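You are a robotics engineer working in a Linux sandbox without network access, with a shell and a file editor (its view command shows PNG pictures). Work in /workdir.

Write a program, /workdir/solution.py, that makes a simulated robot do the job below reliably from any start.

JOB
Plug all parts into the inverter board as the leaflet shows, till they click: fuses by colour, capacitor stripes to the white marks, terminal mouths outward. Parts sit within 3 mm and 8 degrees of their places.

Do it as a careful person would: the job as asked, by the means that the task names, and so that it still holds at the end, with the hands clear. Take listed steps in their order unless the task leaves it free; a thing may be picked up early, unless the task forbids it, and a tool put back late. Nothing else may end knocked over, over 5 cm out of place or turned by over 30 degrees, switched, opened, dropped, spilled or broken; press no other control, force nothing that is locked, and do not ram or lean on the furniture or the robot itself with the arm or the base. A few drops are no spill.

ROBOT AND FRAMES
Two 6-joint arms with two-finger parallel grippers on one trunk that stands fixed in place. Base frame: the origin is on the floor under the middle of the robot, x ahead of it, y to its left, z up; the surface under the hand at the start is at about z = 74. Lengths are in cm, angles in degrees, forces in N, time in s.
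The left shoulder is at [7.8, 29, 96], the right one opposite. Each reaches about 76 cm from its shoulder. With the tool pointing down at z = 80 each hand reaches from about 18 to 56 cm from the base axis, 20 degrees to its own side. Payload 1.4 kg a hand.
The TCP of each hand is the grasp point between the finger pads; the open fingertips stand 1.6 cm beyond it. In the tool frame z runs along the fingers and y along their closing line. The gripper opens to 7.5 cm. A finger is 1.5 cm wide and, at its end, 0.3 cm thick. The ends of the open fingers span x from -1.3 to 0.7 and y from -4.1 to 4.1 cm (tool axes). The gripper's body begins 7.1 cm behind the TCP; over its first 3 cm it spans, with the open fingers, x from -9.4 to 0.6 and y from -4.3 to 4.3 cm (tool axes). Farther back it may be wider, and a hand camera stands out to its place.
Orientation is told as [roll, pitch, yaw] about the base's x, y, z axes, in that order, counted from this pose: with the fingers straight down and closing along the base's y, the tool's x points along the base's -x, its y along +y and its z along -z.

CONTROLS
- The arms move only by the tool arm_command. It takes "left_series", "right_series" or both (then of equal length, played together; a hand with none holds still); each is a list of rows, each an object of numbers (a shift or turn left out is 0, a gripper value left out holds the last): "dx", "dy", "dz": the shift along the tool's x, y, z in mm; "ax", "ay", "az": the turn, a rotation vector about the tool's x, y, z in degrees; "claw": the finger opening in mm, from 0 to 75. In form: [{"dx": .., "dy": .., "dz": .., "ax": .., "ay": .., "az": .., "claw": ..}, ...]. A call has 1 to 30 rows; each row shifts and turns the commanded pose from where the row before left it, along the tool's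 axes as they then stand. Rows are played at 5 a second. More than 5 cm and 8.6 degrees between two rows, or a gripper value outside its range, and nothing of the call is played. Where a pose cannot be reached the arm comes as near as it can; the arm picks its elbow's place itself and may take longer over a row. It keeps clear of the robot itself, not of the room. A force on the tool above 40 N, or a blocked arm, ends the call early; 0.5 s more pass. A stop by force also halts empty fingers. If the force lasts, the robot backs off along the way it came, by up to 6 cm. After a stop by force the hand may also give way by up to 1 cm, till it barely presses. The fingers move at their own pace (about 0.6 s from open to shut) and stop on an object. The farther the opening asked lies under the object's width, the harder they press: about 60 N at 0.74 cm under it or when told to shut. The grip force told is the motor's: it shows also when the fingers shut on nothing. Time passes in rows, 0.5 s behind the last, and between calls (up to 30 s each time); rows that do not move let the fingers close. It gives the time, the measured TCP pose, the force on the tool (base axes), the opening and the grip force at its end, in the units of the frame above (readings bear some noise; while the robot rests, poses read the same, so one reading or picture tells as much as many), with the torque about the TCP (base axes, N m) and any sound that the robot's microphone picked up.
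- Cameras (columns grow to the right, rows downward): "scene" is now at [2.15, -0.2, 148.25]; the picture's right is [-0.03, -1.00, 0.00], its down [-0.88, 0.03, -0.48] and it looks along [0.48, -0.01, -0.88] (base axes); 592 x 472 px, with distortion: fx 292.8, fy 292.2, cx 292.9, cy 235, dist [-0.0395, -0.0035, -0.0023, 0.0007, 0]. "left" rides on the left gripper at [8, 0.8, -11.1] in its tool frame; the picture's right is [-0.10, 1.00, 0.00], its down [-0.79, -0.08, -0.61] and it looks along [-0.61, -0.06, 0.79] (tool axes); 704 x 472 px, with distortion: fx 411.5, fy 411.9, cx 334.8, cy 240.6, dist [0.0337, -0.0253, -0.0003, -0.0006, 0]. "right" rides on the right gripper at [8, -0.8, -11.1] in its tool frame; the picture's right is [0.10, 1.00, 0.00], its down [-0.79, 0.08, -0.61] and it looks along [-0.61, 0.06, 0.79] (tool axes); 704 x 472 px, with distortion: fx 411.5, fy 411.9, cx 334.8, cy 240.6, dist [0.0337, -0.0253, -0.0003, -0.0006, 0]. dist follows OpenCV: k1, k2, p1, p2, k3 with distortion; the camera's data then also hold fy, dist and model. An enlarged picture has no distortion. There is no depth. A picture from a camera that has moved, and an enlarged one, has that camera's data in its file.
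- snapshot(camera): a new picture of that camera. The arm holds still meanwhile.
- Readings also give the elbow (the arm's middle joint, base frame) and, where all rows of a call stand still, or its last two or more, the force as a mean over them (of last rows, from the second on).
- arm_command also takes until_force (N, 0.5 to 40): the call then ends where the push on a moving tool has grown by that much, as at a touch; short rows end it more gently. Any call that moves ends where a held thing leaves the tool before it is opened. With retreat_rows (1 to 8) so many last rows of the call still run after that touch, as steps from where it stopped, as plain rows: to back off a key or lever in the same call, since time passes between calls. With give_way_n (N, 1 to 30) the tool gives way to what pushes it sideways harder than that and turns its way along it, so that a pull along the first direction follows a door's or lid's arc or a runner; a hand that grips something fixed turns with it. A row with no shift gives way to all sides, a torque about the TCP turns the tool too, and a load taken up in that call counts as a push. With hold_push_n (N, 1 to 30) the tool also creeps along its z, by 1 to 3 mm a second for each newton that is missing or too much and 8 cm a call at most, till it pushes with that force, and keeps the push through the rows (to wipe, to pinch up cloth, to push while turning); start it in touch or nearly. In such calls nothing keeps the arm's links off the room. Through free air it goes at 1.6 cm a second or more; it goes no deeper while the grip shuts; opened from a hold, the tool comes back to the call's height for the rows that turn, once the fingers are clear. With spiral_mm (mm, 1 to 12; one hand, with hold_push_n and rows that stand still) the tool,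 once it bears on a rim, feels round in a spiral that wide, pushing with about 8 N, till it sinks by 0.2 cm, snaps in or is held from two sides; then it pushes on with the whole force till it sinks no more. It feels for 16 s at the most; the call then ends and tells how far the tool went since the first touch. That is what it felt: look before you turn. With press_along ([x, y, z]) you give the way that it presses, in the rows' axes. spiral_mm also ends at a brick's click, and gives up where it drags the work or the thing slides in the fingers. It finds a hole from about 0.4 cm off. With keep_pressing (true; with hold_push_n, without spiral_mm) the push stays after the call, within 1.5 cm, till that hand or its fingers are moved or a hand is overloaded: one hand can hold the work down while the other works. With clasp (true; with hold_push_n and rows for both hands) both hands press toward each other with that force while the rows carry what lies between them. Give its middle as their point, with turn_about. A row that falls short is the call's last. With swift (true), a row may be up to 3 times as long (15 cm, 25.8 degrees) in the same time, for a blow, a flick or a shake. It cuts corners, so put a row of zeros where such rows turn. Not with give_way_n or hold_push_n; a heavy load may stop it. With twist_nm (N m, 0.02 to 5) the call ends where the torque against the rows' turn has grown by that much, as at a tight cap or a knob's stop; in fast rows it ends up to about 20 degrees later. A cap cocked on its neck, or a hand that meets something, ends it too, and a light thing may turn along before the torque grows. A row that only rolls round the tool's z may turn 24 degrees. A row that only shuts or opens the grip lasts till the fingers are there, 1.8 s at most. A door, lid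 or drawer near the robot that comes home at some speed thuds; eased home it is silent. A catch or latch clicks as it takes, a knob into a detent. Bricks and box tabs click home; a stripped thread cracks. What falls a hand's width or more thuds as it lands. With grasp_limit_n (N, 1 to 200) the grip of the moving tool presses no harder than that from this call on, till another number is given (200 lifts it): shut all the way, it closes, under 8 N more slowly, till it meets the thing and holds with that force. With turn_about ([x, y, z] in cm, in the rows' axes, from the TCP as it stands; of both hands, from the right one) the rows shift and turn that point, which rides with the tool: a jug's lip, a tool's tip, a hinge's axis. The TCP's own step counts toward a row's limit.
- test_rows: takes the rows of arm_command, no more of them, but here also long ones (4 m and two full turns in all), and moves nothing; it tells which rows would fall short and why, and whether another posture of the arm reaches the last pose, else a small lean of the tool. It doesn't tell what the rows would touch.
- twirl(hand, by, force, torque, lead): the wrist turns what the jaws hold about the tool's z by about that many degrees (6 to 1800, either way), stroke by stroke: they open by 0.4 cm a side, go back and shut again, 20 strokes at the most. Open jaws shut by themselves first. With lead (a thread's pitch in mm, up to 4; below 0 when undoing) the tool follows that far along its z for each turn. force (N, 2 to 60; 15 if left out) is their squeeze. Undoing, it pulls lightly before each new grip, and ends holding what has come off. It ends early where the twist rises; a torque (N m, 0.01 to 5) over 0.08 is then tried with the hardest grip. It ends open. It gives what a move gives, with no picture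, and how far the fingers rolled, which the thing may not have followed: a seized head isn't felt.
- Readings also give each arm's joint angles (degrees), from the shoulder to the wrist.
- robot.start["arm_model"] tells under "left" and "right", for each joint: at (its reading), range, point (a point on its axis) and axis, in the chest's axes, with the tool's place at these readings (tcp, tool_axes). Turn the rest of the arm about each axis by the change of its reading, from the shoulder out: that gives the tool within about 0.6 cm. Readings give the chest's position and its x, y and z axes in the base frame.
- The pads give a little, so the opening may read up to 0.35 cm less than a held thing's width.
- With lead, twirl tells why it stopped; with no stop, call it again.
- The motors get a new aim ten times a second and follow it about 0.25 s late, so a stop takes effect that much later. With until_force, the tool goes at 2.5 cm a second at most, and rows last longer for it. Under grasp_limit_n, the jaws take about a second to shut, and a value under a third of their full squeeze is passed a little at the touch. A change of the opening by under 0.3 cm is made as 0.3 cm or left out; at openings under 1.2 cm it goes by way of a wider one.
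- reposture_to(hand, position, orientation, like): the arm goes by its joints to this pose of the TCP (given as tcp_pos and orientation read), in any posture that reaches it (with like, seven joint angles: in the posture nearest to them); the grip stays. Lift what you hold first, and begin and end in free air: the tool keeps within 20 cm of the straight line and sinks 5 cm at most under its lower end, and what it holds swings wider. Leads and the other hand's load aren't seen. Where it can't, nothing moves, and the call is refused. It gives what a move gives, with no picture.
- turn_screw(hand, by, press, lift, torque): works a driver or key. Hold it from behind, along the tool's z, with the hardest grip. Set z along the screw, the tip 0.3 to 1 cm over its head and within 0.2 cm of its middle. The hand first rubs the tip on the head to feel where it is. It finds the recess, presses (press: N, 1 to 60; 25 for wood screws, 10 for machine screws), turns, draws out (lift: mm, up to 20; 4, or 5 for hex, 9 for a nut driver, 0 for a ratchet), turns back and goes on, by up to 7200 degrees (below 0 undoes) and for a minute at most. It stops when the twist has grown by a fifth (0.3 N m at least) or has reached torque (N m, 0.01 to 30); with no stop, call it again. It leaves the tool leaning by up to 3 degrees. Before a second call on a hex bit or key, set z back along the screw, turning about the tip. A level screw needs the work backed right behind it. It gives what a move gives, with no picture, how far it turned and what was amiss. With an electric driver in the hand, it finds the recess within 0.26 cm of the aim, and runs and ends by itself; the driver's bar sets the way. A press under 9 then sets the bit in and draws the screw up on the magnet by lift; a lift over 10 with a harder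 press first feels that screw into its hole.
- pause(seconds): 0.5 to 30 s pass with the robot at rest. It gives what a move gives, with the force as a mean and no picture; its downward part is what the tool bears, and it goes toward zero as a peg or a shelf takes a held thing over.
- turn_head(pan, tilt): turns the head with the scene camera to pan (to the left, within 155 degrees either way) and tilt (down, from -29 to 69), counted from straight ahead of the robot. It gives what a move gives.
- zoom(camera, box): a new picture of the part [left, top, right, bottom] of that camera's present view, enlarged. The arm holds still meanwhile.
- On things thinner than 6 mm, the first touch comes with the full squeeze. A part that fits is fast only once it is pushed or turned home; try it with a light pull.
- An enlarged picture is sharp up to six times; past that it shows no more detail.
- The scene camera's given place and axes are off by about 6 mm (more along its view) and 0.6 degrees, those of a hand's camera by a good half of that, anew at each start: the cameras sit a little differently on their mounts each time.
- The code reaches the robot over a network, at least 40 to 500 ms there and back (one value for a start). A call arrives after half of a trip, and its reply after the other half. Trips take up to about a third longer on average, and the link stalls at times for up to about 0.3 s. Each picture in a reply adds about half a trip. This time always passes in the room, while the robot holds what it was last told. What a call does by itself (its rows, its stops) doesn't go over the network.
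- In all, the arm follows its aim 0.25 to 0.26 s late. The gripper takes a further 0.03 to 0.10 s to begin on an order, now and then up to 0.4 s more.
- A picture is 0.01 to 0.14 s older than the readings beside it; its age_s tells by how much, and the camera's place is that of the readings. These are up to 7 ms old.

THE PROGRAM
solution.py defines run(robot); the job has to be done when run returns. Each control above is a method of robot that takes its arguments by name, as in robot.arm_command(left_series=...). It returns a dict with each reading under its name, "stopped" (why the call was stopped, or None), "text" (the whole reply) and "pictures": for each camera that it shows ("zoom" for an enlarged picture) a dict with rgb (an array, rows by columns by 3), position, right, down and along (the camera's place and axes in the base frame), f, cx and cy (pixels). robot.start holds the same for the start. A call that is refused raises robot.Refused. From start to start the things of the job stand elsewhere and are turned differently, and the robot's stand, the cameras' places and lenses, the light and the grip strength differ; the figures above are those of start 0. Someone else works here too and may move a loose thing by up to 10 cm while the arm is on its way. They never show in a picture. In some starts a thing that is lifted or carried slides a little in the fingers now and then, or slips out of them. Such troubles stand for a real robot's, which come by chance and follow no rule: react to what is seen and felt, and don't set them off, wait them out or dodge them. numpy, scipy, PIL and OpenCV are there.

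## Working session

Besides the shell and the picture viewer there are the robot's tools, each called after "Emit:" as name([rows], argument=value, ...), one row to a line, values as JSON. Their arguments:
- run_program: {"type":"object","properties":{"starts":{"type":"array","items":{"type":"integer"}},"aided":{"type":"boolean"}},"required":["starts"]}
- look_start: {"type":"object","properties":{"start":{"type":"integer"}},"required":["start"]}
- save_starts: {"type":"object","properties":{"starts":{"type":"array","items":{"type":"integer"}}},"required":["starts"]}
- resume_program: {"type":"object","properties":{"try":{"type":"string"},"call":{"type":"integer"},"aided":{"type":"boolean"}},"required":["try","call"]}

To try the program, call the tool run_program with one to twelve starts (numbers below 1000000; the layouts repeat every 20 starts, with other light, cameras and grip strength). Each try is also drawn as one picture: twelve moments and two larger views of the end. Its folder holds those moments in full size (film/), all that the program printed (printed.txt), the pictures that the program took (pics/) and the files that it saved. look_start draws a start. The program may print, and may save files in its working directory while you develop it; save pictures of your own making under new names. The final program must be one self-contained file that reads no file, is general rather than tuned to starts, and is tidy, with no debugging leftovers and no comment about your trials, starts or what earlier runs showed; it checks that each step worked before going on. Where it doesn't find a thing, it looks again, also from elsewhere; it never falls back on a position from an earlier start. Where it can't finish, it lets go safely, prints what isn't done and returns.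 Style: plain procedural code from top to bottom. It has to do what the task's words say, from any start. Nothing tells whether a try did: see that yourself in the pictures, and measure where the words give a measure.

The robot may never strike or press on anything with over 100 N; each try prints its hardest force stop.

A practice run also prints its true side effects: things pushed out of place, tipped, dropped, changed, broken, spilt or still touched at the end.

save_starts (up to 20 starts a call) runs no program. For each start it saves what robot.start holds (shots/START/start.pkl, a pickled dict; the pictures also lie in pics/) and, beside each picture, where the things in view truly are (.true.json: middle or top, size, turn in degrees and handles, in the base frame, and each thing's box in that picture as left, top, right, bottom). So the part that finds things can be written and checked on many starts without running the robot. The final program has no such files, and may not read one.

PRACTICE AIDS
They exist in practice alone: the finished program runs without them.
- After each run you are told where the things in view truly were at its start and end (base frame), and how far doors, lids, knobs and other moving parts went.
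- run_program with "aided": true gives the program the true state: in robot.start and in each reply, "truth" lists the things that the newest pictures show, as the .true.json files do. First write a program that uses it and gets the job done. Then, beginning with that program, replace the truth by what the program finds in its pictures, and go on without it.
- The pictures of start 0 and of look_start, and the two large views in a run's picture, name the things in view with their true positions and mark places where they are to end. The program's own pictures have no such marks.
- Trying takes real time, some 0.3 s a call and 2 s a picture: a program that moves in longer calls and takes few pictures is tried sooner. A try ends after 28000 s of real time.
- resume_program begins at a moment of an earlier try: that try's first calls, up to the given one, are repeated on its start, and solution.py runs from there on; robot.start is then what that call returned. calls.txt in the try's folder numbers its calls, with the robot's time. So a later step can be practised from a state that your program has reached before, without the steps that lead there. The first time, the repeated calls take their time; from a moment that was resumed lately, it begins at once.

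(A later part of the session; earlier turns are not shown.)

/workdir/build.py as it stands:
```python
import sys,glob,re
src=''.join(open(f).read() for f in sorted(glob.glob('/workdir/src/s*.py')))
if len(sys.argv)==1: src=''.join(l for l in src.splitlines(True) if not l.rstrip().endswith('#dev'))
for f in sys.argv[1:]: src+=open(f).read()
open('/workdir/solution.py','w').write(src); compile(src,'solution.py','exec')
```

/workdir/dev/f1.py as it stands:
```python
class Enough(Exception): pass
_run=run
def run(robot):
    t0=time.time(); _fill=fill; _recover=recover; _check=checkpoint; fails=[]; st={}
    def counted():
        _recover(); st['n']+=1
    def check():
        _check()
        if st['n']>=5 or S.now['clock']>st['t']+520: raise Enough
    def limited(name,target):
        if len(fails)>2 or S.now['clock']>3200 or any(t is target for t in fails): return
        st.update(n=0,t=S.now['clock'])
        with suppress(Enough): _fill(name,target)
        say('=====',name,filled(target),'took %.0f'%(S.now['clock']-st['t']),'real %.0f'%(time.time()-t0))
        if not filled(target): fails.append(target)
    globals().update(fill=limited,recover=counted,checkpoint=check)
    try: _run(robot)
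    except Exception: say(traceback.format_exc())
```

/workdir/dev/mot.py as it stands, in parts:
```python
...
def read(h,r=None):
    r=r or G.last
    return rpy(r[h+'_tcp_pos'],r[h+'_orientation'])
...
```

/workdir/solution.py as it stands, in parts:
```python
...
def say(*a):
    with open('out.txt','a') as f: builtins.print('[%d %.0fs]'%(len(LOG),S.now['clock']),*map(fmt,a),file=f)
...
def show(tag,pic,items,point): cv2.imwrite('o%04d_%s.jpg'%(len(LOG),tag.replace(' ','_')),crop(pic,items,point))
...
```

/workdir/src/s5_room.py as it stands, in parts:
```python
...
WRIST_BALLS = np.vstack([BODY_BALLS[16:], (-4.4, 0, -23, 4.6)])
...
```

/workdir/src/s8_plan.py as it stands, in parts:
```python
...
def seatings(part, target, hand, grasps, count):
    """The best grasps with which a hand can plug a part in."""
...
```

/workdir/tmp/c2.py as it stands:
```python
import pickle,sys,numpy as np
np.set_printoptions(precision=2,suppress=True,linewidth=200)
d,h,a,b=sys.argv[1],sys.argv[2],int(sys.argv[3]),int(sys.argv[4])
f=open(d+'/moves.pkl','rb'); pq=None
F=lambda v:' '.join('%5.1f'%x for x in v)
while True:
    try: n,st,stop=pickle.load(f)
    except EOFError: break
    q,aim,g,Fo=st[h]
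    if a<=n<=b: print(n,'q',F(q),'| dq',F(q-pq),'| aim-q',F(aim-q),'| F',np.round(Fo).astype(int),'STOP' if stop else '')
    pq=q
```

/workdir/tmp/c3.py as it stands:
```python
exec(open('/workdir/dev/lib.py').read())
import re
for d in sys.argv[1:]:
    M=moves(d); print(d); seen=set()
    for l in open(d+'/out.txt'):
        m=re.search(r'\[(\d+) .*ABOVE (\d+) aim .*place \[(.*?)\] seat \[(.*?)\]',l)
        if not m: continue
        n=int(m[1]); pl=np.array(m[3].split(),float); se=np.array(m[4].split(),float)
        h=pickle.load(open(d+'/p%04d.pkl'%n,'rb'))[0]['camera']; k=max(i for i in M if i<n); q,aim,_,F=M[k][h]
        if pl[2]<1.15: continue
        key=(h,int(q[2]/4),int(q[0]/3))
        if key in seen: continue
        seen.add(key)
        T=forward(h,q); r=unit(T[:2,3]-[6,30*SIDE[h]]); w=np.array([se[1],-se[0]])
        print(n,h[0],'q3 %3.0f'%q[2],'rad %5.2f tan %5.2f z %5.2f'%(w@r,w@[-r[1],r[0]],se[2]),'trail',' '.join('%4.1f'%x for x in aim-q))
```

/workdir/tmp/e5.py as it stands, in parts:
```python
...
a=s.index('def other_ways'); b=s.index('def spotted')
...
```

```bash
cd /workdir; python3 build.py dev/tail.py dev/f1.py; rm -rf tmp/src_v8; cp -r src tmp/src_v8
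```

```text
(no output)
```

Emit:
run_program(starts=[52,58,59,68,73,62,64,65,69,70,74,71], aided=true)

```text
start 52: the program ran to its end; ended at 1416 s after 636 calls; force stops 0; side effects: none; picture: runs/045_start52/film.png
truly, at the start (base frame, cm): smoothing capacitor middle [64.8, 28.1, 75.2], turned 47.0 degrees; smoothing capacitor middle [39.7, 15.2, 77.0], turned -88.0 degrees; smoothing capacitor middle [46.9, 15.4, 77.0], turned -88.0 degrees; heat sink middle [25.3, -18.1, 75.2], turned 32.0 degrees; drive transformer middle [58.8, -3.1, 75.5], turned -125.0 degrees; ring choke middle [51.5, 30.1, 74.8], turned -78.0 degrees; changeover relay middle [54.9, -10.3, 75.0], turned 159.0 degrees; changeover relay middle [25.7, -4.1, 75.0], turned 174.0 degrees; blade fuse middle [32.4, 21.8, 75.9], turned -88.0 degrees; blade fuse middle [46.8, 22.2, 75.9], turned -88.0 degrees; blade fuse middle [32.5, 15.0, 75.9], turned -88.0 degrees; driver module middle [30.7, 4.2, 74.6], turned 26.0 degrees; terminal plug middle [42.6, -33.6, 75.9], turned -89.0 degrees; terminal plug middle [28.2, -33.9, 75.9], turned -89.0 degrees; multimeter middle [28.5, 51.5, 75.1], turned -90.0 degrees; tray middle [34.5, 39.0, 75.1], turned -90.0 degrees
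truly, at the end (base frame, cm): smoothing capacitor middle [47.7, 5.5, 77.9], turned -90.0 degrees; smoothing capacitor middle [47.7, -4.2, 77.9], turned -90.0 degrees; smoothing capacitor middle [47.7, 0.7, 77.9], turned -90.0 degrees; heat sink middle [47.9, -11.0, 77.5], turned -90.0 degrees; drive transformer middle [42.3, 5.0, 77.4], turned -90.0 degrees; ring choke middle [42.3, -0.9, 77.6], turned -90.0 degrees; changeover relay middle [42.5, -11.6, 78.5], turned -90.0 degrees; changeover relay middle [42.5, -6.5, 78.5], turned -90.0 degrees; blade fuse middle [37.7, 5.7, 78.0], turned -90.0 degrees; blade fuse middle [37.7, 1.3, 78.1], turned -90.0 degrees; blade fuse middle [37.7, -3.1, 78.1], turned -90.0 degrees; driver module middle [37.5, -9.5, 78.2], turned -90.0 degrees; terminal plug middle [37.7, -16.3, 77.7], turned -90.0 degrees; terminal plug middle [42.7, -16.3, 77.6], turned -90.0 degrees; multimeter middle [28.5, 51.5, 75.1], turned -90.0 degrees; fuse tin middle [39.0, 50.5, 75.0], turned -90.0 degrees
Trying again: the left arm was stopped: stopped in row 6 (left hand): the arm was blocked; the commanded pose is now the measured one
All parts are plugged in.

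start 58: the program ran to its end; ended at 1260 s after 625 calls; force stops 0; side effects: none; picture: runs/045_start58/film.png
truly, at the start (base frame, cm): smoothing capacitor middle [58.2, 32.3, 75.2], turned -23.0 degrees; smoothing capacitor middle [33.0, 21.0, 77.0], turned -93.0 degrees; smoothing capacitor middle [40.2, 20.6, 77.0], turned -93.0 degrees; heat sink middle [24.2, -13.2, 75.2], turned -177.0 degrees; drive transformer middle [22.4, 3.7, 75.5], turned 49.0 degrees; ring choke middle [23.2, 12.8, 74.8], turned -61.0 degrees; changeover relay middle [48.6, -14.4, 75.0], turned -107.0 degrees; changeover relay middle [62.1, -25.7, 75.0], turned 132.0 degrees; blade fuse middle [26.7, 34.4, 74.4], turned 19.0 degrees; blade fuse middle [44.0, 35.0, 74.4], turned 136.0 degrees; blade fuse middle [25.9, 21.4, 75.9], turned -93.0 degrees; driver module middle [54.8, -25.2, 74.6], turned 130.0 degrees; terminal plug middle [37.1, -29.2, 75.9], turned -93.0 degrees; terminal plug middle [22.0, -6.1, 74.8], turned 0.0 degrees; parts holder middle [36.8, 24.2, 74.7], turned -93.0 degrees; parts holder middle [33.7, -25.6, 74.7], turned -93.0 degrees
truly, at the end (base frame, cm): smoothing capacitor middle [42.7, 10.5, 77.9], turned -90.0 degrees; smoothing capacitor middle [42.7, 0.9, 77.9], turned -90.0 degrees; smoothing capacitor middle [42.7, 5.7, 77.9], turned -90.0 degrees; heat sink middle [42.9, -6.0, 77.5], turned -90.0 degrees; drive transformer middle [37.3, 10.0, 77.4], turned -90.0 degrees; ring choke middle [37.3, 4.1, 77.6], turned -90.0 degrees; changeover relay middle [37.5, -6.5, 78.5], turned -90.0 degrees; changeover relay middle [37.5, -1.5, 78.5], turned -90.0 degrees; blade fuse middle [32.7, 10.7, 78.1], turned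 -90.0 degrees; blade fuse middle [32.7, 6.3, 78.0], turned -90.0 degrees; blade fuse middle [32.7, 1.9, 78.1], turned -90.0 degrees; driver module middle [32.5, -4.5, 78.2], turned -90.0 degrees; terminal plug middle [37.7, -11.3, 77.7], turned -90.0 degrees; terminal plug middle [32.7, -11.3, 77.6], turned -90.0 degrees; multimeter middle [23.5, 56.5, 75.1], turned -90.0 degrees; tray middle [29.5, 44.0, 75.1], turned -90.0 degrees
Trying again: the left arm was stopped: stopped in row 10 (left hand): the held thing left the tool; the commanded pose is now the measured one
All parts are plugged in.

start 59: the program ran to its end; ended at 1292 s after 593 calls; force stops 0; side effects: none; picture: runs/045_start59/film.png
truly, at the start (base frame, cm): smoothing capacitor middle [66.6, 24.2, 75.2], turned -63.0 degrees; smoothing capacitor middle [41.9, 21.8, 77.0], turned -90.0 degrees; smoothing capacitor middle [49.1, 21.8, 77.0], turned -90.0 degrees; heat sink middle [60.9, -23.1, 75.2], turned 60.0 degrees; drive transformer middle [59.0, -13.5, 75.5], turned -113.0 degrees; ring choke middle [33.0, 4.0, 74.8], turned -34.0 degrees; changeover relay middle [35.1, -11.7, 75.0], turned 7.0 degrees; changeover relay middle [61.7, -1.3, 75.0], turned 52.0 degrees; blade fuse middle [33.2, 34.0, 74.4], turned 131.0 degrees; blade fuse middle [64.8, 31.7, 74.4], turned 120.0 degrees; blade fuse middle [34.7, 21.8, 75.9], turned -90.0 degrees; driver module middle [31.8, -4.0, 74.6], turned 1.0 degrees; terminal plug middle [43.8, -26.5, 75.9], turned -89.0 degrees; terminal plug middle [29.4, -26.6, 75.9], turned -89.0 degrees; parts holder middle [40.2, -23.1, 74.7], turned -89.0 degrees; multimeter middle [33.5, 56.5, 75.1], turned -90.0 degrees
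truly, at the end (base frame, cm): smoothing capacitor middle [52.7, 10.5, 77.9], turned -90.0 degrees; smoothing capacitor middle [52.7, 5.7, 77.9], turned -90.0 degrees; smoothing capacitor middle [52.7, 0.9, 77.9], turned -90.0 degrees; heat sink middle [52.9, -6.0, 77.5], turned -90.0 degrees; drive transformer middle [47.3, 10.0, 77.4], turned -90.0 degrees; ring choke middle [47.3, 4.0, 77.6], turned -90.0 degrees; changeover relay middle [47.5, -1.5, 78.5], turned -90.0 degrees; changeover relay middle [47.5, -6.5, 78.5], turned -90.0 degrees; blade fuse middle [42.7, 10.7, 78.0], turned -90.0 degrees; blade fuse middle [42.7, 6.2, 78.1], turned -90.0 degrees; blade fuse middle [42.7, 1.9, 78.0], turned -90.0 degrees; driver module middle [42.5, -4.5, 78.2], turned -90.0 degrees; terminal plug middle [42.7, -11.3, 77.7], turned -90.0 degrees; terminal plug middle [47.7, -11.3, 77.7], turned -90.0 degrees; multimeter middle [33.5, 56.5, 75.1], turned -90.0 degrees; tray middle [39.5, 44.0, 75.1], turned -90.0 degrees
Trying again: the relay is not where it was
All parts are plugged in.

start 68: the program ran to its end; ended at 1461 s after 644 calls; force stops 0; side effects: none; picture: runs/045_start68/film.png
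truly, at the start (base frame, cm): smoothing capacitor middle [54.9, 26.6, 75.2], turned -38.0 degrees; smoothing capacitor middle [31.9, 16.8, 77.0], turned -90.0 degrees; smoothing capacitor middle [41.7, 12.6, 75.2], turned 88.0 degrees; heat sink middle [60.0, -32.5, 75.2], turned -149.0 degrees; drive transformer middle [54.9, -15.6, 75.5], turned -103.0 degrees; ring choke middle [20.6, 0.3, 74.8], turned 11.0 degrees; changeover relay middle [54.4, -21.7, 75.0], turned 112.0 degrees; changeover relay middle [52.5, -4.3, 75.0], turned 161.0 degrees; blade fuse middle [26.9, 30.1, 74.4], turned 83.0 degrees; blade fuse middle [39.1, 23.6, 75.9], turned -90.0 degrees; blade fuse middle [24.7, 16.8, 75.9], turned -90.0 degrees; driver module middle [22.4, -15.6, 74.6], turned 6.0 degrees; terminal plug middle [36.9, -33.4, 75.9], turned -99.0 degrees; terminal plug middle [22.6, -31.2, 75.9], turned -99.0 degrees; parts holder middle [35.5, 20.2, 74.7], turned -90.0 degrees; parts holder middle [33.8, -29.5, 74.7], turned -99.0 degrees
truly, at the end (base frame, cm): smoothing capacitor middle [42.7, 0.6, 77.9], turned -90.0 degrees; smoothing capacitor middle [42.7, -4.1, 77.9], turned -90.0 degrees; smoothing capacitor middle [42.7, 5.5, 77.9], turned -90.0 degrees; heat sink middle [42.9, -11.0, 77.5], turned -90.0 degrees; drive transformer middle [37.3, 5.0, 77.4], turned -90.0 degrees; ring choke middle [37.3, -0.9, 77.6], turned -90.0 degrees; changeover relay middle [37.5, -6.5, 78.5], turned -90.0 degrees; changeover relay middle [37.5, -11.5, 78.5], turned -90.0 degrees; blade fuse middle [32.7, 5.7, 78.0], turned -90.0 degrees; blade fuse middle [32.7, 1.3, 78.1], turned -90.0 degrees; blade fuse middle [32.7, -3.1, 78.0], turned -90.0 degrees; driver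 module middle [32.5, -9.6, 78.2], turned -90.0 degrees; terminal plug middle [37.7, -16.3, 77.7], turned -90.0 degrees; terminal plug middle [32.7, -16.3, 77.6], turned -90.0 degrees; multimeter middle [23.5, 51.5, 75.1], turned -90.0 degrees; fuse tin middle [34.0, 50.5, 75.0], turned -90.0 degrees
Trying again: the capacitor is not where it was
Trying again: the grip on the driver missed
All parts are plugged in.

start 73: the program ran to its end; ended at 1355 s after 650 calls; force stops 0; side effects: none; picture: runs/045_start73/film.png
truly, at the start (base frame, cm): smoothing capacitor middle [51.8, 38.9, 75.2], turned -61.0 degrees; smoothing capacitor middle [34.4, 21.2, 77.0], turned -88.0 degrees; smoothing capacitor middle [41.6, 21.5, 77.0], turned -88.0 degrees; heat sink middle [67.1, -21.0, 75.2], turned -173.0 degrees; drive transformer middle [53.0, -14.1, 75.5], turned -77.0 degrees; ring choke middle [19.4, 2.6, 74.8], turned 60.0 degrees; changeover relay middle [54.2, -0.4, 75.0], turned -169.0 degrees; changeover relay middle [26.1, 4.0, 75.0], turned -41.0 degrees; blade fuse middle [27.0, 27.8, 75.9], turned -88.0 degrees; blade fuse middle [41.4, 28.3, 75.9], turned -88.0 degrees; blade fuse middle [18.8, 8.4, 74.4], turned 156.0 degrees; driver module middle [54.5, -30.0, 74.6], turned 162.0 degrees; terminal plug middle [44.1, -17.7, 74.8], turned 60.0 degrees; terminal plug middle [28.0, -8.8, 75.2], turned 180.0 degrees; parts holder middle [37.9, 24.8, 74.7], turned -88.0 degrees; parts holder middle [35.9, -25.5, 74.7], turned -90.0 degrees
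truly, at the end (base frame, cm): smoothing capacitor middle [42.7, 10.5, 77.9], turned -90.0 degrees; smoothing capacitor middle [42.7, 0.9, 77.9], turned -90.0 degrees; smoothing capacitor middle [42.7, 5.7, 77.9], turned -90.0 degrees; heat sink middle [42.9, -6.0, 77.5], turned -90.0 degrees; drive transformer middle [37.3, 10.0, 77.4], turned -90.0 degrees; ring choke middle [37.3, 4.1, 77.6], turned -90.0 degrees; changeover relay middle [37.5, -6.5, 78.5], turned -90.0 degrees; changeover relay middle [37.5, -1.5, 78.5], turned -90.0 degrees; blade fuse middle [32.7, 10.7, 78.0], turned -90.0 degrees; blade fuse middle [32.7, 6.3, 78.1], turned -90.0 degrees; blade fuse middle [32.7, 1.9, 78.1], turned -90.0 degrees; driver module middle [32.5, -4.6, 78.2], turned -90.0 degrees; terminal plug middle [32.7, -11.3, 77.7], turned -90.0 degrees; terminal plug middle [37.7, -11.3, 77.6], turned -90.0 degrees; multimeter middle [23.5, 56.5, 75.1], turned -90.0 degrees; tray middle [29.5, 44.0, 75.1], turned -90.0 degrees
Trying again: the grip on the heat sink missed
All parts are plugged in.

start 62: the program ran to its end; ended at 1309 s after 633 calls; force stops 0; side effects: none; picture: runs/045_start62/film.png
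truly, at the start (base frame, cm): smoothing capacitor middle [60.5, 14.2, 75.2], turned -82.0 degrees; smoothing capacitor middle [36.9, 11.8, 77.0], turned -90.0 degrees; smoothing capacitor middle [44.1, 11.8, 77.0], turned -90.0 degrees; heat sink middle [58.8, -30.4, 75.2], turned 80.0 degrees; drive transformer middle [29.4, -10.0, 75.5], turned -174.0 degrees; ring choke middle [33.3, 24.6, 74.8], turned 78.0 degrees; changeover relay middle [56.5, 4.8, 75.0], turned 75.0 degrees; changeover relay middle [54.0, -19.6, 75.0], turned -93.0 degrees; blade fuse middle [29.7, 18.6, 75.9], turned -90.0 degrees; blade fuse middle [53.9, 26.8, 74.4], turned 126.0 degrees; blade fuse middle [25.7, 4.7, 74.4], turned 62.0 degrees; driver module middle [55.7, -6.0, 74.6], turned 87.0 degrees; terminal plug middle [43.2, -37.8, 75.9], turned -93.0 degrees; terminal plug middle [28.8, -36.9, 75.9], turned -93.0 degrees; multimeter middle [28.5, 46.5, 75.1], turned -90.0 degrees; fuse tin middle [39.0, 45.5, 75.0], turned -90.0 degrees
truly, at the end (base frame, cm): smoothing capacitor middle [47.7, 0.5, 77.9], turned -90.0 degrees; smoothing capacitor middle [47.7, -9.1, 77.9], turned -90.0 degrees; smoothing capacitor middle [47.7, -4.3, 77.9], turned -90.0 degrees; heat sink middle [47.9, -16.0, 77.5], turned -90.0 degrees; drive transformer middle [42.3, 0.0, 77.4], turned -90.0 degrees; ring choke middle [42.3, -5.8, 77.6], turned -90.0 degrees; changeover relay middle [42.5, -11.5, 78.5], turned -90.0 degrees; changeover relay middle [42.5, -16.5, 78.5], turned -90.0 degrees; blade fuse middle [37.7, 0.7, 78.0], turned -90.0 degrees; blade fuse middle [37.7, -3.7, 78.1], turned -90.0 degrees; blade fuse middle [37.7, -8.1, 78.1], turned -90.0 degrees; driver module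 middle [37.5, -14.5, 78.2], turned -90.0 degrees; terminal plug middle [37.7, -21.3, 77.7], turned -90.0 degrees; terminal plug middle [42.7, -21.3, 77.7], turned -90.0 degrees; multimeter middle [28.5, 46.5, 75.1], turned -90.0 degrees; fuse tin middle [39.0, 45.5, 75.0], turned -90.0 degrees
Trying again: the right arm was stopped: out of reach
All parts are plugged in.

start 64: the program ran to its end; ended at 1277 s after 674 calls; force stops 0; side effects: none; picture: runs/045_start64/film.png
truly, at the start (base frame, cm): smoothing capacitor middle [57.7, 19.8, 75.2], turned 34.0 degrees; smoothing capacitor middle [33.1, 18.4, 77.0], turned -89.0 degrees; smoothing capacitor middle [40.3, 18.5, 77.0], turned -89.0 degrees; heat sink middle [54.3, -19.0, 75.2], turned 22.0 degrees; drive transformer middle [38.2, -26.8, 76.5], turned -94.0 degrees; ring choke middle [51.1, 7.2, 74.8], turned 0.0 degrees; changeover relay middle [57.7, -34.7, 75.0], turned -87.0 degrees; changeover relay middle [30.6, -33.1, 76.6], turned -94.0 degrees; blade fuse middle [25.8, 25.0, 75.9], turned -89.0 degrees; blade fuse middle [40.2, 25.3, 75.9], turned -89.0 degrees; blade fuse middle [23.3, 4.3, 74.4], turned 98.0 degrees; driver module middle [21.3, -2.9, 74.6], turned -13.0 degrees; terminal plug middle [50.2, 1.5, 74.8], turned -94.0 degrees; terminal plug middle [19.9, -16.5, 74.8], turned -76.0 degrees; parts holder middle [36.7, 21.9, 74.7], turned -89.0 degrees; parts holder middle [34.4, -29.9, 74.7], turned -94.0 degrees
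truly, at the end (base frame, cm): smoothing capacitor middle [42.7, 5.5, 77.9], turned -90.0 degrees; smoothing capacitor middle [42.7, -4.1, 77.9], turned -90.0 degrees; smoothing capacitor middle [42.7, 0.7, 77.9], turned -90.0 degrees; heat sink middle [42.9, -11.0, 77.5], turned -90.0 degrees; drive transformer middle [37.3, 5.0, 77.4], turned -90.0 degrees; ring choke middle [37.3, -0.9, 77.6], turned -90.0 degrees; changeover relay middle [37.5, -11.5, 78.5], turned -90.0 degrees; changeover relay middle [37.5, -6.5, 78.5], turned -90.0 degrees; blade fuse middle [32.7, 5.7, 78.1], turned -90.0 degrees; blade fuse middle [32.7, 1.3, 78.1], turned -90.0 degrees; blade fuse middle [32.7, -3.1, 78.1], turned -90.0 degrees; driver module middle [32.5, -9.6, 78.2], turned -90.0 degrees; terminal plug middle [37.7, -16.3, 77.7], turned -90.0 degrees; terminal plug middle [32.7, -16.3, 77.7], turned -90.0 degrees; multimeter middle [23.5, 51.5, 75.1], turned -90.0 degrees; fuse tin middle [34.0, 50.5, 75.0], turned -90.0 degrees
Trying again: the grip on the driver missed
Trying again: the left arm was stopped: out of reach
All parts are plugged in.

start 65: the program ran to its end; ended at 1272 s after 583 calls; force stops 0; side effects: none; picture: runs/045_start65/film.png
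truly, at the start (base frame, cm): smoothing capacitor middle [64.9, 28.5, 75.2], turned 170.0 degrees; smoothing capacitor middle [34.3, 13.7, 77.0], turned -86.0 degrees; smoothing capacitor middle [41.5, 14.2, 77.0], turned -86.0 degrees; heat sink middle [57.3, -11.8, 75.2], turned -95.0 degrees; drive transformer middle [30.5, -4.4, 75.5], turned 9.0 degrees; ring choke middle [57.0, 18.9, 74.8], turned 106.0 degrees; changeover relay middle [57.7, -27.4, 75.0], turned -84.0 degrees; changeover relay middle [29.3, -13.0, 75.0], turned 112.0 degrees; blade fuse middle [29.9, 29.3, 74.4], turned 112.0 degrees; blade fuse middle [54.2, 31.7, 74.4], turned -179.0 degrees; blade fuse middle [27.1, 13.1, 75.9], turned -86.0 degrees; driver module middle [53.6, -19.4, 74.6], turned 83.0 degrees; terminal plug middle [42.2, -33.9, 75.9], turned -90.0 degrees; terminal plug middle [27.8, -34.0, 75.9], turned -90.0 degrees; parts holder middle [37.6, 17.3, 74.7], turned -86.0 degrees; parts holder middle [38.6, -30.6, 74.7], turned -90.0 degrees
truly, at the end (base frame, cm): smoothing capacitor middle [47.7, 5.5, 77.9], turned -90.0 degrees; smoothing capacitor middle [47.7, -4.2, 77.9], turned -90.0 degrees; smoothing capacitor middle [47.7, 0.6, 77.9], turned -90.0 degrees; heat sink middle [47.9, -11.0, 77.5], turned -90.0 degrees; drive transformer middle [42.3, 5.0, 77.4], turned -90.0 degrees; ring choke middle [42.3, -0.9, 77.6], turned -90.0 degrees; changeover relay middle [42.5, -11.5, 78.5], turned -90.0 degrees; changeover relay middle [42.5, -6.5, 78.5], turned -90.0 degrees; blade fuse middle [37.7, 5.7, 78.1], turned -90.0 degrees; blade fuse middle [37.7, 1.3, 78.0], turned -90.0 degrees; blade fuse middle [37.7, -3.1, 78.1], turned -90.0 degrees; driver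 module middle [37.5, -9.6, 78.2], turned -90.0 degrees; terminal plug middle [37.7, -16.3, 77.6], turned -90.0 degrees; terminal plug middle [42.7, -16.3, 77.7], turned -90.0 degrees; multimeter middle [28.5, 51.5, 75.1], turned -90.0 degrees; fuse tin middle [39.0, 50.5, 75.0], turned -90.0 degrees
All parts are plugged in.

start 69: the program ran to its end; ended at 1372 s after 669 calls; force stops 0; side effects: none; picture: runs/045_start69/film.png
truly, at the start (base frame, cm): smoothing capacitor middle [51.3, 18.6, 77.0], turned -90.0 degrees; smoothing capacitor middle [36.9, 11.8, 77.0], turned -90.0 degrees; smoothing capacitor middle [39.4, 7.2, 75.2], turned -96.0 degrees; heat sink middle [58.2, -5.1, 75.2], turned 43.0 degrees; drive transformer middle [60.3, -25.5, 75.5], turned -103.0 degrees; ring choke middle [63.3, 16.1, 74.8], turned -113.0 degrees; changeover relay middle [57.8, -14.5, 75.0], turned -44.0 degrees; changeover relay middle [25.2, -20.6, 75.0], turned 72.0 degrees; blade fuse middle [29.7, 18.6, 75.9], turned -90.0 degrees; blade fuse middle [51.3, 24.8, 74.4], turned 24.0 degrees; blade fuse middle [24.0, 4.3, 74.4], turned -167.0 degrees; driver module middle [32.2, -4.5, 74.9], turned -105.0 degrees; terminal plug middle [47.4, -39.4, 75.9], turned -88.0 degrees; terminal plug middle [33.0, -39.9, 75.9], turned -88.0 degrees; multimeter middle [28.5, 46.5, 75.1], turned -90.0 degrees; fuse tin middle [39.0, 45.5, 75.0], turned -90.0 degrees
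truly, at the end (base frame, cm): smoothing capacitor middle [47.7, -4.3, 77.9], turned -90.0 degrees; smoothing capacitor middle [47.7, -9.1, 77.9], turned -90.0 degrees; smoothing capacitor middle [47.7, 0.5, 77.9], turned -90.0 degrees; heat sink middle [47.9, -16.0, 77.5], turned -90.0 degrees; drive transformer middle [42.3, 0.0, 77.4], turned -90.0 degrees; ring choke middle [42.3, -5.9, 77.6], turned -90.0 degrees; changeover relay middle [42.5, -11.5, 78.5], turned -90.0 degrees; changeover relay middle [42.5, -16.5, 78.5], turned -90.0 degrees; blade fuse middle [37.7, 0.7, 78.0], turned -90.0 degrees; blade fuse middle [37.7, -3.8, 78.1], turned -90.0 degrees; blade fuse middle [37.7, -8.1, 78.0], turned -90.0 degrees; driver module middle [37.5, -14.5, 78.2], turned -90.0 degrees; terminal plug middle [37.7, -21.3, 77.7], turned -90.0 degrees; terminal plug middle [42.7, -21.3, 77.7], turned -90.0 degrees; multimeter middle [28.5, 46.5, 75.1], turned -90.0 degrees; fuse tin middle [39.0, 45.5, 75.0], turned -90.0 degrees
Trying again: the left arm was stopped: stopped in row 4 (left hand): the arm was blocked; the commanded pose is now the measured one
Trying again: the yellow fuse is not where it was
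All parts are plugged in.

start 70: the program ran to its end; ended at 870 s after 453 calls; force stops 0; side effects: none; picture: runs/045_start70/film.png
truly, at the start (base frame, cm): smoothing capacitor middle [52.8, 29.8, 77.0], turned -90.0 degrees; smoothing capacitor middle [28.5, 14.1, 75.2], turned -150.0 degrees; smoothing capacitor middle [45.6, 23.0, 77.0], turned -90.0 degrees; heat sink middle [28.7, -9.5, 75.2], turned -3.0 degrees; drive transformer middle [42.8, -21.8, 76.5], turned -98.0 degrees; ring choke middle [25.2, -1.5, 74.8], turned 81.0 degrees; changeover relay middle [55.0, 7.4, 75.0], turned 177.0 degrees; changeover relay middle [59.0, -12.8, 75.0], turned -31.0 degrees; blade fuse middle [31.2, 29.8, 75.9], turned -90.0 degrees; blade fuse middle [45.6, 29.8, 75.9], turned -90.0 degrees; blade fuse middle [31.2, 23.0, 75.9], turned -90.0 degrees; driver module middle [35.6, -20.8, 76.4], turned -98.0 degrees; terminal plug middle [41.8, -28.5, 75.9], turned -98.0 degrees; terminal plug middle [27.6, -26.6, 75.9], turned -98.0 degrees; parts holder middle [42.0, 26.4, 74.7], turned -90.0 degrees; tray middle [34.5, 44.0, 75.1], turned -90.0 degrees
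truly, at the end (base frame, cm): smoothing capacitor middle [47.7, 0.9, 77.9], turned -90.0 degrees; smoothing capacitor middle [47.7, 10.5, 77.9], turned -90.0 degrees; smoothing capacitor middle [47.7, 5.7, 77.9], turned -90.0 degrees; heat sink middle [47.9, -6.0, 77.5], turned -90.0 degrees; drive transformer middle [42.3, 10.0, 77.4], turned -90.0 degrees; ring choke middle [42.3, 4.1, 77.6], turned -90.0 degrees; changeover relay middle [42.5, -1.5, 78.5], turned -90.0 degrees; changeover relay middle [42.5, -6.6, 78.5], turned -90.0 degrees; blade fuse middle [37.7, 10.7, 78.1], turned -90.0 degrees; blade fuse middle [37.7, 6.3, 78.0], turned -90.0 degrees; blade fuse middle [37.7, 1.9, 78.1], turned -90.0 degrees; driver module middle [37.5, -4.5, 78.1], turned -90.0 degrees; terminal plug middle [37.7, -11.3, 77.7], turned -90.0 degrees; terminal plug middle [42.7, -11.3, 77.7], turned -90.0 degrees; multimeter middle [28.5, 56.5, 75.1], turned -90.0 degrees; tray middle [34.5, 44.0, 75.1], turned -90.0 degrees
All parts are plugged in.

start 74: the program ran to its end; ended at 1386 s after 693 calls; force stops 1, the hardest at 40 N; side effects: none; picture: runs/045_start74/film.png
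truly, at the start (base frame, cm): smoothing capacitor middle [63.7, 31.8, 75.2], turned -9.0 degrees; smoothing capacitor middle [46.7, 13.6, 75.2], turned 88.0 degrees; smoothing capacitor middle [45.9, 18.3, 77.0], turned -88.0 degrees; heat sink middle [62.4, -11.3, 75.2], turned 18.0 degrees; drive transformer middle [49.1, -25.8, 76.5], turned -90.0 degrees; ring choke middle [30.2, -1.6, 74.8], turned 128.0 degrees; changeover relay middle [31.4, -12.9, 75.0], turned 67.0 degrees; changeover relay middle [43.7, -39.1, 75.0], turned 6.0 degrees; blade fuse middle [31.3, 24.5, 75.9], turned -88.0 degrees; blade fuse middle [45.7, 25.1, 75.9], turned -88.0 degrees; blade fuse middle [30.7, 11.2, 74.4], turned -28.0 degrees; driver module middle [61.7, -2.2, 74.6], turned -102.0 degrees; terminal plug middle [49.1, -32.6, 75.9], turned -90.0 degrees; terminal plug middle [32.3, -18.8, 74.8], turned -89.0 degrees; parts holder middle [45.5, -29.2, 74.7], turned -90.0 degrees; parts holder middle [42.2, 21.5, 74.7], turned -88.0 degrees
truly, at the end (base frame, cm): smoothing capacitor middle [52.7, 0.6, 77.9], turned -90.0 degrees; smoothing capacitor middle [52.7, 5.5, 77.9], turned -90.0 degrees; smoothing capacitor middle [52.7, -4.1, 77.9], turned -90.0 degrees; heat sink middle [52.9, -11.0, 77.5], turned -90.0 degrees; drive transformer middle [47.3, 5.0, 77.4], turned -90.0 degrees; ring choke middle [47.3, -0.9, 77.6], turned -90.0 degrees; changeover relay middle [47.5, -6.5, 78.5], turned -90.0 degrees; changeover relay middle [47.5, -11.5, 78.5], turned -90.0 degrees; blade fuse middle [42.7, 5.7, 78.1], turned -90.0 degrees; blade fuse middle [42.7, 1.3, 78.1], turned -90.0 degrees; blade fuse middle [42.7, -3.1, 78.0], turned -90.0 degrees; driver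 module middle [42.5, -9.5, 78.2], turned -90.0 degrees; terminal plug middle [47.7, -16.3, 77.7], turned -90.0 degrees; terminal plug middle [42.7, -16.3, 77.7], turned -90.0 degrees; multimeter middle [33.5, 51.5, 75.1], turned -90.0 degrees; tray middle [39.5, 39.0, 75.1], turned -90.0 degrees
Trying again: the left arm was stopped: stopped in row 1 (right hand): the held thing left the tool; the commanded pose is now the measured one
All parts are plugged in.

start 71: the program ran to its end; ended at 1279 s after 654 calls; force stops 1, the hardest at 40 N; side effects: none; picture: runs/045_start71/film.png
truly, at the start (base frame, cm): smoothing capacitor middle [51.8, 27.3, 75.2], turned -21.0 degrees; smoothing capacitor middle [36.9, 11.8, 77.0], turned -90.0 degrees; smoothing capacitor middle [44.1, 11.8, 77.0], turned -90.0 degrees; heat sink middle [49.2, -39.1, 76.7], turned -99.0 degrees; drive transformer middle [68.2, -25.3, 75.5], turned -100.0 degrees; ring choke middle [31.5, -6.5, 74.8], turned -178.0 degrees; changeover relay middle [56.0, -19.5, 75.0], turned -110.0 degrees; changeover relay middle [56.9, -5.3, 75.0], turned 6.0 degrees; blade fuse middle [29.7, 18.6, 75.9], turned -90.0 degrees; blade fuse middle [44.1, 18.6, 75.9], turned -90.0 degrees; blade fuse middle [29.8, 5.5, 74.4], turned 4.0 degrees; driver module middle [25.5, -16.3, 74.6], turned -172.0 degrees; terminal plug middle [42.1, -37.9, 75.9], turned -99.0 degrees; terminal plug middle [26.4, -9.2, 74.8], turned 9.0 degrees; parts holder middle [39.1, -34.0, 74.7], turned -99.0 degrees; parts holder middle [40.5, 15.2, 74.7], turned -90.0 degrees
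truly, at the end (base frame, cm): smoothing capacitor middle [47.7, -4.3, 77.9], turned -90.0 degrees; smoothing capacitor middle [47.7, -9.1, 77.9], turned -90.0 degrees; smoothing capacitor middle [47.7, 0.5, 77.9], turned -90.0 degrees; heat sink middle [47.9, -16.0, 77.5], turned -90.0 degrees; drive transformer middle [42.3, 0.0, 77.4], turned -90.0 degrees; ring choke middle [42.3, -5.9, 77.6], turned -90.0 degrees; changeover relay middle [42.5, -11.5, 78.5], turned -90.0 degrees; changeover relay middle [42.5, -16.5, 78.5], turned -90.0 degrees; blade fuse middle [37.7, 0.7, 78.1], turned -90.0 degrees; blade fuse middle [37.7, -3.7, 78.1], turned -90.0 degrees; blade fuse middle [37.7, -8.1, 78.1], turned -90.0 degrees; driver module middle [37.5, -14.6, 78.2], turned -90.0 degrees; terminal plug middle [42.7, -21.3, 77.7], turned -90.0 degrees; terminal plug middle [37.7, -21.3, 77.6], turned -90.0 degrees; multimeter middle [28.5, 46.5, 75.1], turned -90.0 degrees; fuse tin middle [39.0, 45.5, 75.0], turned -90.0 degrees
Trying again: the capacitor is not where it was
All parts are plugged in.
```

```bash
cd /workdir; python3 build.py; cp solution.py tmp/final_v8.py
grep -H "TROUBLE\|40 N\|pop\|thud" runs/045_*/out.txt | sed 's/; the commanded pose.*//;s/runs.045_//;s/.out.txt//' | cut -c1-150 | head -30; f() { awk -v a=$2 -v b=$3 '{n=substr($1,2)+0; if(n>=a&&n<=b) print}' runs/$1/out.txt | grep -v " held \|every row\|found \|guard\|would fall" | cut -c1-150; }; for s in 52 69; do n=$(grep "TROUBLE.*blocked" runs/045_start$s/out.txt | head -1 | sed 's/^.\([0-9]*\).*/\1/'); echo "-- $s"; f 045_start$s $((n-6)) $((n+5)) | head -12; python3 tmp/c2.py runs/045_start$s left $((n-3)) $((n+2)) | cut -c1-170; done
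```

```text
start52:[244 596s] TROUBLE the left arm was stopped: stopped in row 6 (left hand): the arm was blocked
start52:[248 603s]   text: heard: pop
start58:[113 249s] TROUBLE the left arm was stopped: stopped in row 10 (left hand): the held thing left the tool
start59:[369 837s] TROUBLE the relay is not where it was
start62:[456 959s] TROUBLE the right arm was stopped: out of reach
start64:[284 571s] TROUBLE the grip on the driver missed
start64:[434 830s] TROUBLE the left arm was stopped: out of reach
start68:[217 581s] TROUBLE the capacitor is not where it was
start68:[360 910s] TROUBLE the grip on the driver missed
start69:[215 496s] TROUBLE the left arm was stopped: stopped in row 4 (left hand): the arm was blocked
start69:[218 501s]   text: heard: pop
start69:[581 1226s] TROUBLE the yellow fuse is not where it was
start71:[249 523s] TROUBLE the capacitor is not where it was
start71:[290 601s]   text: heard: snap | stopped in row 3 (right hand): the force on the tool passed its limit at 40 N (the readings are from after th
start73:[286 636s] TROUBLE the grip on the heat sink missed
start74:[332 714s] TROUBLE the left arm was stopped: stopped in row 1 (right hand): the held thing left the tool
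start74:[497 1039s]   text: heard: snap | stopped in row 4 (right hand): the force on the tool passed its limit at 40 N (the readings are from after t
-- 52
[239 587s]   weak board left 0.38
[239 587s]   then 0.70
[239 587s]      moved 1.16 [0.04 -.01 .02 -.00 -.34 .09]
[239 587s]  PRESS 12 place [0.09 -.01 .02 .48 .01 .27] F=[ 2 -1 11] False
[241 590s]      moved 1.19 [-.01 .01 -.01 .17 .04 -.08]
[241 590s]  PRESS 24 place [0.08 .01 .01 .64 -.00 .23] F=[ 0  1 24] False
[243 593s]      moved 1.19 [-.01 .00 -.01 .00 .05 -.05]
[243 593s]  PRESS 25 place [0.07 .01 .01 .64 .05 .18] F=[ 0  1 24] False
[244 596s]   text: stopped in row 6 (left hand): the arm was blocked; the commanded pose is now the measured one
[244 596s] TROUBLE the left arm was stopped: stopped in row 6 (left hand): the arm was blocked; the commanded pose is now the measured one
[246 600s] OPTIONS capacitor left direct 0.22 handover None limit 12.20
[248 603s]   text: heard: pop
242 q  31.9  58.0  63.0  56.3  90.4 106.6 | dq  -0.0  -0.0   0.0   0.0   0.0  -0.0 | aim-q  -0.1   8.8   4.5   1.7   5.5  -0.1 | F [ 0  1 24] 
244 q  31.7  57.3  63.1  55.8  90.4 106.6 | dq  -0.1  -0.7   0.1  -0.5  -0.0  -0.0 | aim-q   0.0  11.9   5.7   2.8   7.1  -0.1 | F [-3  3  5] STOP
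246 q  31.7  56.8  62.4  57.2  90.4 106.6 | dq  -0.0  -0.5  -0.7   1.4   0.0  -0.0 | aim-q  -0.0  -3.3  -3.0   3.3  -0.2  -0.0 | F [-5  4 -9] 
-- 69
[210 489s]   weak board left 0.28
[210 489s]   then 0.64
[210 489s]      moved 1.06 [-.03 .00 .00 .09 .33 .44]
[210 489s]  PRESS 12 place [-.06 -.03 .04 -.91 1.18 .20] F=[ 2 -1 13] False
[212 492s]      moved 1.12 [0.01 .00 -.00 .08 .00 -.29]
[212 492s]  PRESS 24 place [-.05 -.03 .03 -1.00 1.32 -.07] F=[-6  3 26] False
[214 494s]      moved 1.11 [-.00 .01 .01 .28 .13 -.10]
[214 494s]  PRESS 25 place [-.05 -.04 .03 -.80 1.40 -.20] F=[-2  1 26] False
[215 496s]   text: stopped in row 4 (left hand): the arm was blocked; the commanded pose is now the measured one
[215 496s] TROUBLE the left arm was stopped: stopped in row 4 (left hand): the arm was blocked; the commanded pose is now the measured one
[217 500s] OPTIONS capacitor left direct 1.89 handover None limit 12.07
[218 501s]   text: heard: pop
213 q  39.0  67.1  45.7  53.1  89.9 -10.1 | dq  -0.0  -0.1   0.1   0.0  -0.1  -0.0 | aim-q  -0.3   9.4   5.9   4.3   0.2   0.1 | F [-2  1 26] 
215 q  38.9  67.2  45.6  52.3  89.6 -10.0 | dq  -0.0   0.1  -0.1  -0.8  -0.3   0.1 | aim-q  -0.4  11.9   7.5   6.9   0.5   0.0 | F [ 4 -2  4] STOP
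217 q  39.0  68.1  42.1  54.5  89.6 -10.0 | dq   0.1   0.8  -3.5   2.2  -0.0   0.0 | aim-q  -0.1  -3.7  -1.6   3.0  -0.0  -0.0 | F [ -4   4 -10] 
```

```bash
cd /workdir; f() { awk -v a=$2 -v b=$3 '{n=substr($1,2)+0; if(n>=a&&n<=b) print}' runs/$1/out.txt | grep -v " held \|every row\|found \|guard\|would fall\|moved\|weak\|then" | cut -c1-150; }; f 045_start52 225 240 | tail -7; f 045_start52 246 275 | head -14; echo; f 045_start69 200 211 | tail -6;  f 045_start69 217 245 | head -12; grep -c "PRESS.*place .[^ ]* [^ ]* \(-\.\|\.0\)" runs/03[1-4]*/out.txt runs/04*/out.txt | grep -v ":0" | tr '\n' ' '
```

```text
[225 565s]   close_in [0.05 .08 -.12 .35 .06 .07] F=[0 0 2]
[226 566s]   gripped 2.30 of 2.50
[228 568s] OPTIONS capacitor left direct 0.23 handover None limit 12.20
[231 574s]  ABOVE 0 aim [-.00 -.00] place [0.14 -.24 1.19 -.04 .05 .15] seat [-.13 .15 .02 .06 -.04 .12] lean 0.31 watched False
[236 582s]    steered 5 0.07 q3 61.94
[237 584s]  LAND place [0.13 -.08 .50 .26 .35 -.03] pin 0.70 F=[-6  5  6]
[239 587s]  PRESS 12 place [0.09 -.01 .02 .48 .01 .27] F=[ 2 -1 11] False
[246 600s] OPTIONS capacitor left direct 0.22 handover None limit 12.20
[248 603s]   text: heard: pop
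[248 603s]   side views 37 [1.51 1.53 1.56]
[254 617s]  ABOVE 0 aim [-.00 -.00] place [0.04 -.16 1.50 -.23 -.19 .31] seat [0.04 .05 .04 .03 -.19 -.11] lean 0.30 watched True
[258 624s]    steered 4 0.02 q3 61.09
[259 627s]  LAND place [0.05 -.17 .44 -.20 .51 -.06] pin 0.70 F=[-5  4  6]
[260 629s]   text: heard: snap
[260 629s]  PRESS 12 snap F=[-6  4 13]
[263 633s] ===== capacitor True took 80 real 1555
[263 633s] FETCH capacitor left cost 8.47 at [65 28 75] lean 24.65 w 2.50
[267 644s]   examine capacitor 1.19 [0.15 -.02 -.33 .10 -.79 -.72]
[268 649s]   half way [-.14 -.08 .02 .37 -.31 -.28] F=[-10   1   1] open 4.51
[269 651s]   close_in [-.07 -.08 -.10 .23 -.11 -.25] F=[-12   0   2]
[270 652s]   gripped 2.30 of 2.50

[200 473s] OPTIONS capacitor left direct 2.23 handover None limit 12.07
[203 479s]  ABOVE 0 aim [-.00 -.00] place [0.18 .09 1.85 -.22 -.12 -.38] seat [0.00 .02 -.06 -.22 .09 -.14] lean 21.03 watched False
[207 485s]    steered 4 0.07 q3 45.31
[208 487s]  LAND place [-.12 -.10 .61 -.85 1.04 -.35] pin 0.70 F=[-4  3  6]
[210 489s]  PRESS 12 place [-.06 -.03 .04 -.91 1.18 .20] F=[ 2 -1 13] False
[217 500s] OPTIONS capacitor left direct 1.89 handover None limit 12.07
[218 501s]   text: heard: pop
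[219 503s]   side views 68 [1.19 1.25 1.27]
[225 517s]  ABOVE 0 aim [-.00 -.00] place [0.13 .07 1.87 1.48 -1.02 .25] seat [-.02 .02 -.06 -.22 .06 -.09] lean 21.55 watched True
[227 521s]    steered 2 0.01 q3 48.27
[228 524s]  LAND place [-.22 -.04 .66 1.08 .27 .37] pin 0.70 F=[-7  4  6]
[231 525s]  PRESS 12 place [-.26 -.01 .72 1.32 .29 .88] F=[ 0  0 16] False
[236 531s]  ABOVE 1 aim [0.10 .00] place [0.01 .04 1.74 .29 -.26 .01] seat [0.07 -.02 -.07 -.22 .16 -.15] lean 20.02 watched True
[238 536s]    steered 2 0.06 q3 43.24
[239 538s]  LAND place [-.12 -.05 .60 -.16 .22 .06] pin 0.70 F=[-1  0  6]
[240 540s]   text: heard: snap
[240 540s]  PRESS 12 snap F=[-2  2 14]
runs/031_start3/out.txt:1 runs/032_start11/out.txt:1 runs/032_start19/out.txt:1 runs/033_start25/out.txt:1 runs/033_start28/out.txt:1 runs/034_start30/out.txt:5 runs/045_start52/out.txt:3 runs/045_start62/out.txt:1 runs/045_start69/out.txt:3 runs/045_start73/out.txt:1 
```

```bash
cd /workdir; f() { awk -v a=$2 -v b=$3 '{n=substr($1,2)+0; if(n>=a&&n<=b) print}' runs/$1/out.txt | grep -v " held \|every row\|guard\|would fall\|moved\|weak\|then" | cut -c1-175; }; f 045_start74 324 352 | head -14; echo; f 045_start62 450 462 | head -8; echo; f 045_start64 428 440 | head -8; echo; f 045_start58 108 135 | head -10
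```

```text
[325 697s] OPTIONS driver right direct 12.10 handover 5.53 limit 12.10
[330 711s]   taker sees 0.49 [0.13 .26 .01 -.35 -.29 .61] q [25 32 146 -70 46 34] [54 2.39 160 -52 100 -20] rooms [0.53 .53 .53 .53]
[331 713s]   half way [0.02 -.01 .11 .15 .06 .27] F=[-5  2  3] open 6.90
[351 728s]   found driver 1.00 [34 -.01 75] up [0.00 -.01 -1.00] yaw 176
[351 728s]   survey done; missing set()
[351 728s] FETCH driver right cost 7.33 at [34 -.01 75] lean 0.78 w 4.40

[451 946s]   inspect transformer 0.47 0.51
[451 946s] FETCH orange fuse right cost 6.83 at [27 4.58 74] lean 20.00 w 2.90
[454 956s]   examine orange fuse 1.06 [0.10 -.10 -.27 -2.38 -.37 1.50]
[456 959s]   text: right hand out of reach, approached as far as the arm can: row 3 (row 3: the arm would meet the robot's body; short by 0.5 cm and 0.0 degrees)
[456 959s] TROUBLE the right arm was stopped: out of reach
[457 961s] FETCH orange fuse left cost 10.83 at [27 4.79 74] lean 7.62 w 2.90
[462 976s]   examine orange fuse 1.18 [-.09 -.03 .34 -.82 .57 -.67]

[428 824s]  LAND place [-.00 .02 .59 -1.28 .81 -.02] pin 0.80 F=[-3  6  5]
[430 825s]  PRESS 12 place [0.01 -.10 .50 -2.17 .94 -.00] F=[-1  2 15] False
[431 827s]   text: left hand out of reach, approached as far as the arm can: row 4 (row 4: the arm would meet the robot's body; short by 1.0 cm and 2.0 degrees) | heard: snap
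[431 827s]  PRESS 24 snap F=[ 0  3 23]
[434 830s]   text: left hand out of reach, approached as far as the arm can: row 1 (row 1: the arm would meet the robot's body; short by 1.1 cm and 2.0 degrees)
[434 830s] TROUBLE the left arm was stopped: out of reach
[436 834s] ===== relay True took 61 real 1918
[439 843s] FETCH orange fuse left cost 11.47 at [23 4.72 74] lean 20.76 w 2.90

[108 240s]   half way [0.28 .26 .08 -.24 .47 -.20] F=[ 4 -3 -2] open 6.06
[109 241s]   close_in [-.07 .04 -.03 .09 .03 -.13] F=[1 0 4]
[110 243s]   gripped 3.54 of 3.60
[112 245s] OPTIONS transformer left direct 12.05 handover 6.55 limit 12.05
[122 257s]   found transformer 0.73 [27 4.53 75] up [0.04 1.00 .04] yaw 26
[122 257s]   survey done; missing set()
[122 257s] FETCH transformer right cost 9.64 at [27 4.53 75] lean 8.17 w 3.60
[126 269s]   examine transformer 1.04 [0.03 .08 -.12 -.46 .20 3.27]
[128 273s]   half way [-.14 -.04 -.13 .18 -.36 -.18] F=[1 0 3] open 4.60
[129 275s]   close_in [0.02 -.10 .02 .16 -.17 .29] F=[-2 -6  2]
```

```bash
cd /workdir; cat build.py; cat > tmp/lint.py <<'E'
import ast,re,sys,collections
src=open('/workdir/solution.py').read(); tree=ast.parse(src)
print(len(src.splitlines()),'lines; longest',max(map(len,src.splitlines())),'; >125:',sum(len(l)>125 for l in src.splitlines()),'>120:',sum(len(l)>120 for l in src.splitlines()))
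loads=collections.Counter(n.id for n in ast.walk(tree) if isinstance(n,ast.Name) and isinstance(n.ctx,ast.Load))
for n in tree.body:
    names=[]
    if isinstance(n,(ast.FunctionDef,ast.ClassDef)): names=[n.name]
    elif isinstance(n,ast.Assign): names=[m.id for t in n.targets for m in ast.walk(t) if isinstance(m,ast.Name) and isinstance(m.ctx,ast.Store)]
    elif isinstance(n,(ast.Import,ast.ImportFrom)): names=[a.asname or a.name for a in n.names]
    for x in names:
        if not loads[x] and x!='run': print('unused global',x)
for f in ast.walk(tree):
    if isinstance(f,ast.FunctionDef):
        L={n.id for n in ast.walk(f) if isinstance(n,ast.Name) and isinstance(n.ctx,ast.Load)}
        St={n.id for n in ast.walk(f) if isinstance(n,ast.Name) and isinstance(n.ctx,ast.Store)}|{a.arg for a in f.args.args}
        u=[x for x in St-L if x!='_']
        if u: print('unused in',f.name,u)
        if '_' in L: print('uses _ in',f.name)
        if not ast.get_docstring(f) and f.end_lineno-f.lineno>9: print('no doc',f.name,f.end_lineno-f.lineno)
st=collections.Counter((n.attr,type(n.ctx).__name__) for n in ast.walk(tree) if isinstance(n,ast.Attribute) and isinstance(n.value,ast.Name) and n.value.id in('S','part','kind'))
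print('set never read',[a for a,c in st if c=='Store' and (a,'Load') not in st])
print([w for w in ('say(','show(','checkpoint','#dev','truth','open(','start ','layout','trial') if w in src])
E
python3 tmp/lint.py
```

```text
import sys,glob,re
src=''.join(open(f).read() for f in sorted(glob.glob('/workdir/src/s*.py')))
if len(sys.argv)==1: src=''.join(l for l in src.splitlines(True) if not l.rstrip().endswith('#dev'))
for f in sys.argv[1:]: src+=open(f).read()
open('/workdir/solution.py','w').write(src); compile(src,'solution.py','exec')
2325 lines; longest 140 ; >125: 8 >120: 30
no doc call 10
uses _ in calibrate
no doc begin 17
no doc calibrate_arm 13
uses _ in board_in
unused in plug ['attempt']
unused in pass_on ['cost']
no doc run 19
no doc best_fits 12
set never read []
['start ']
```

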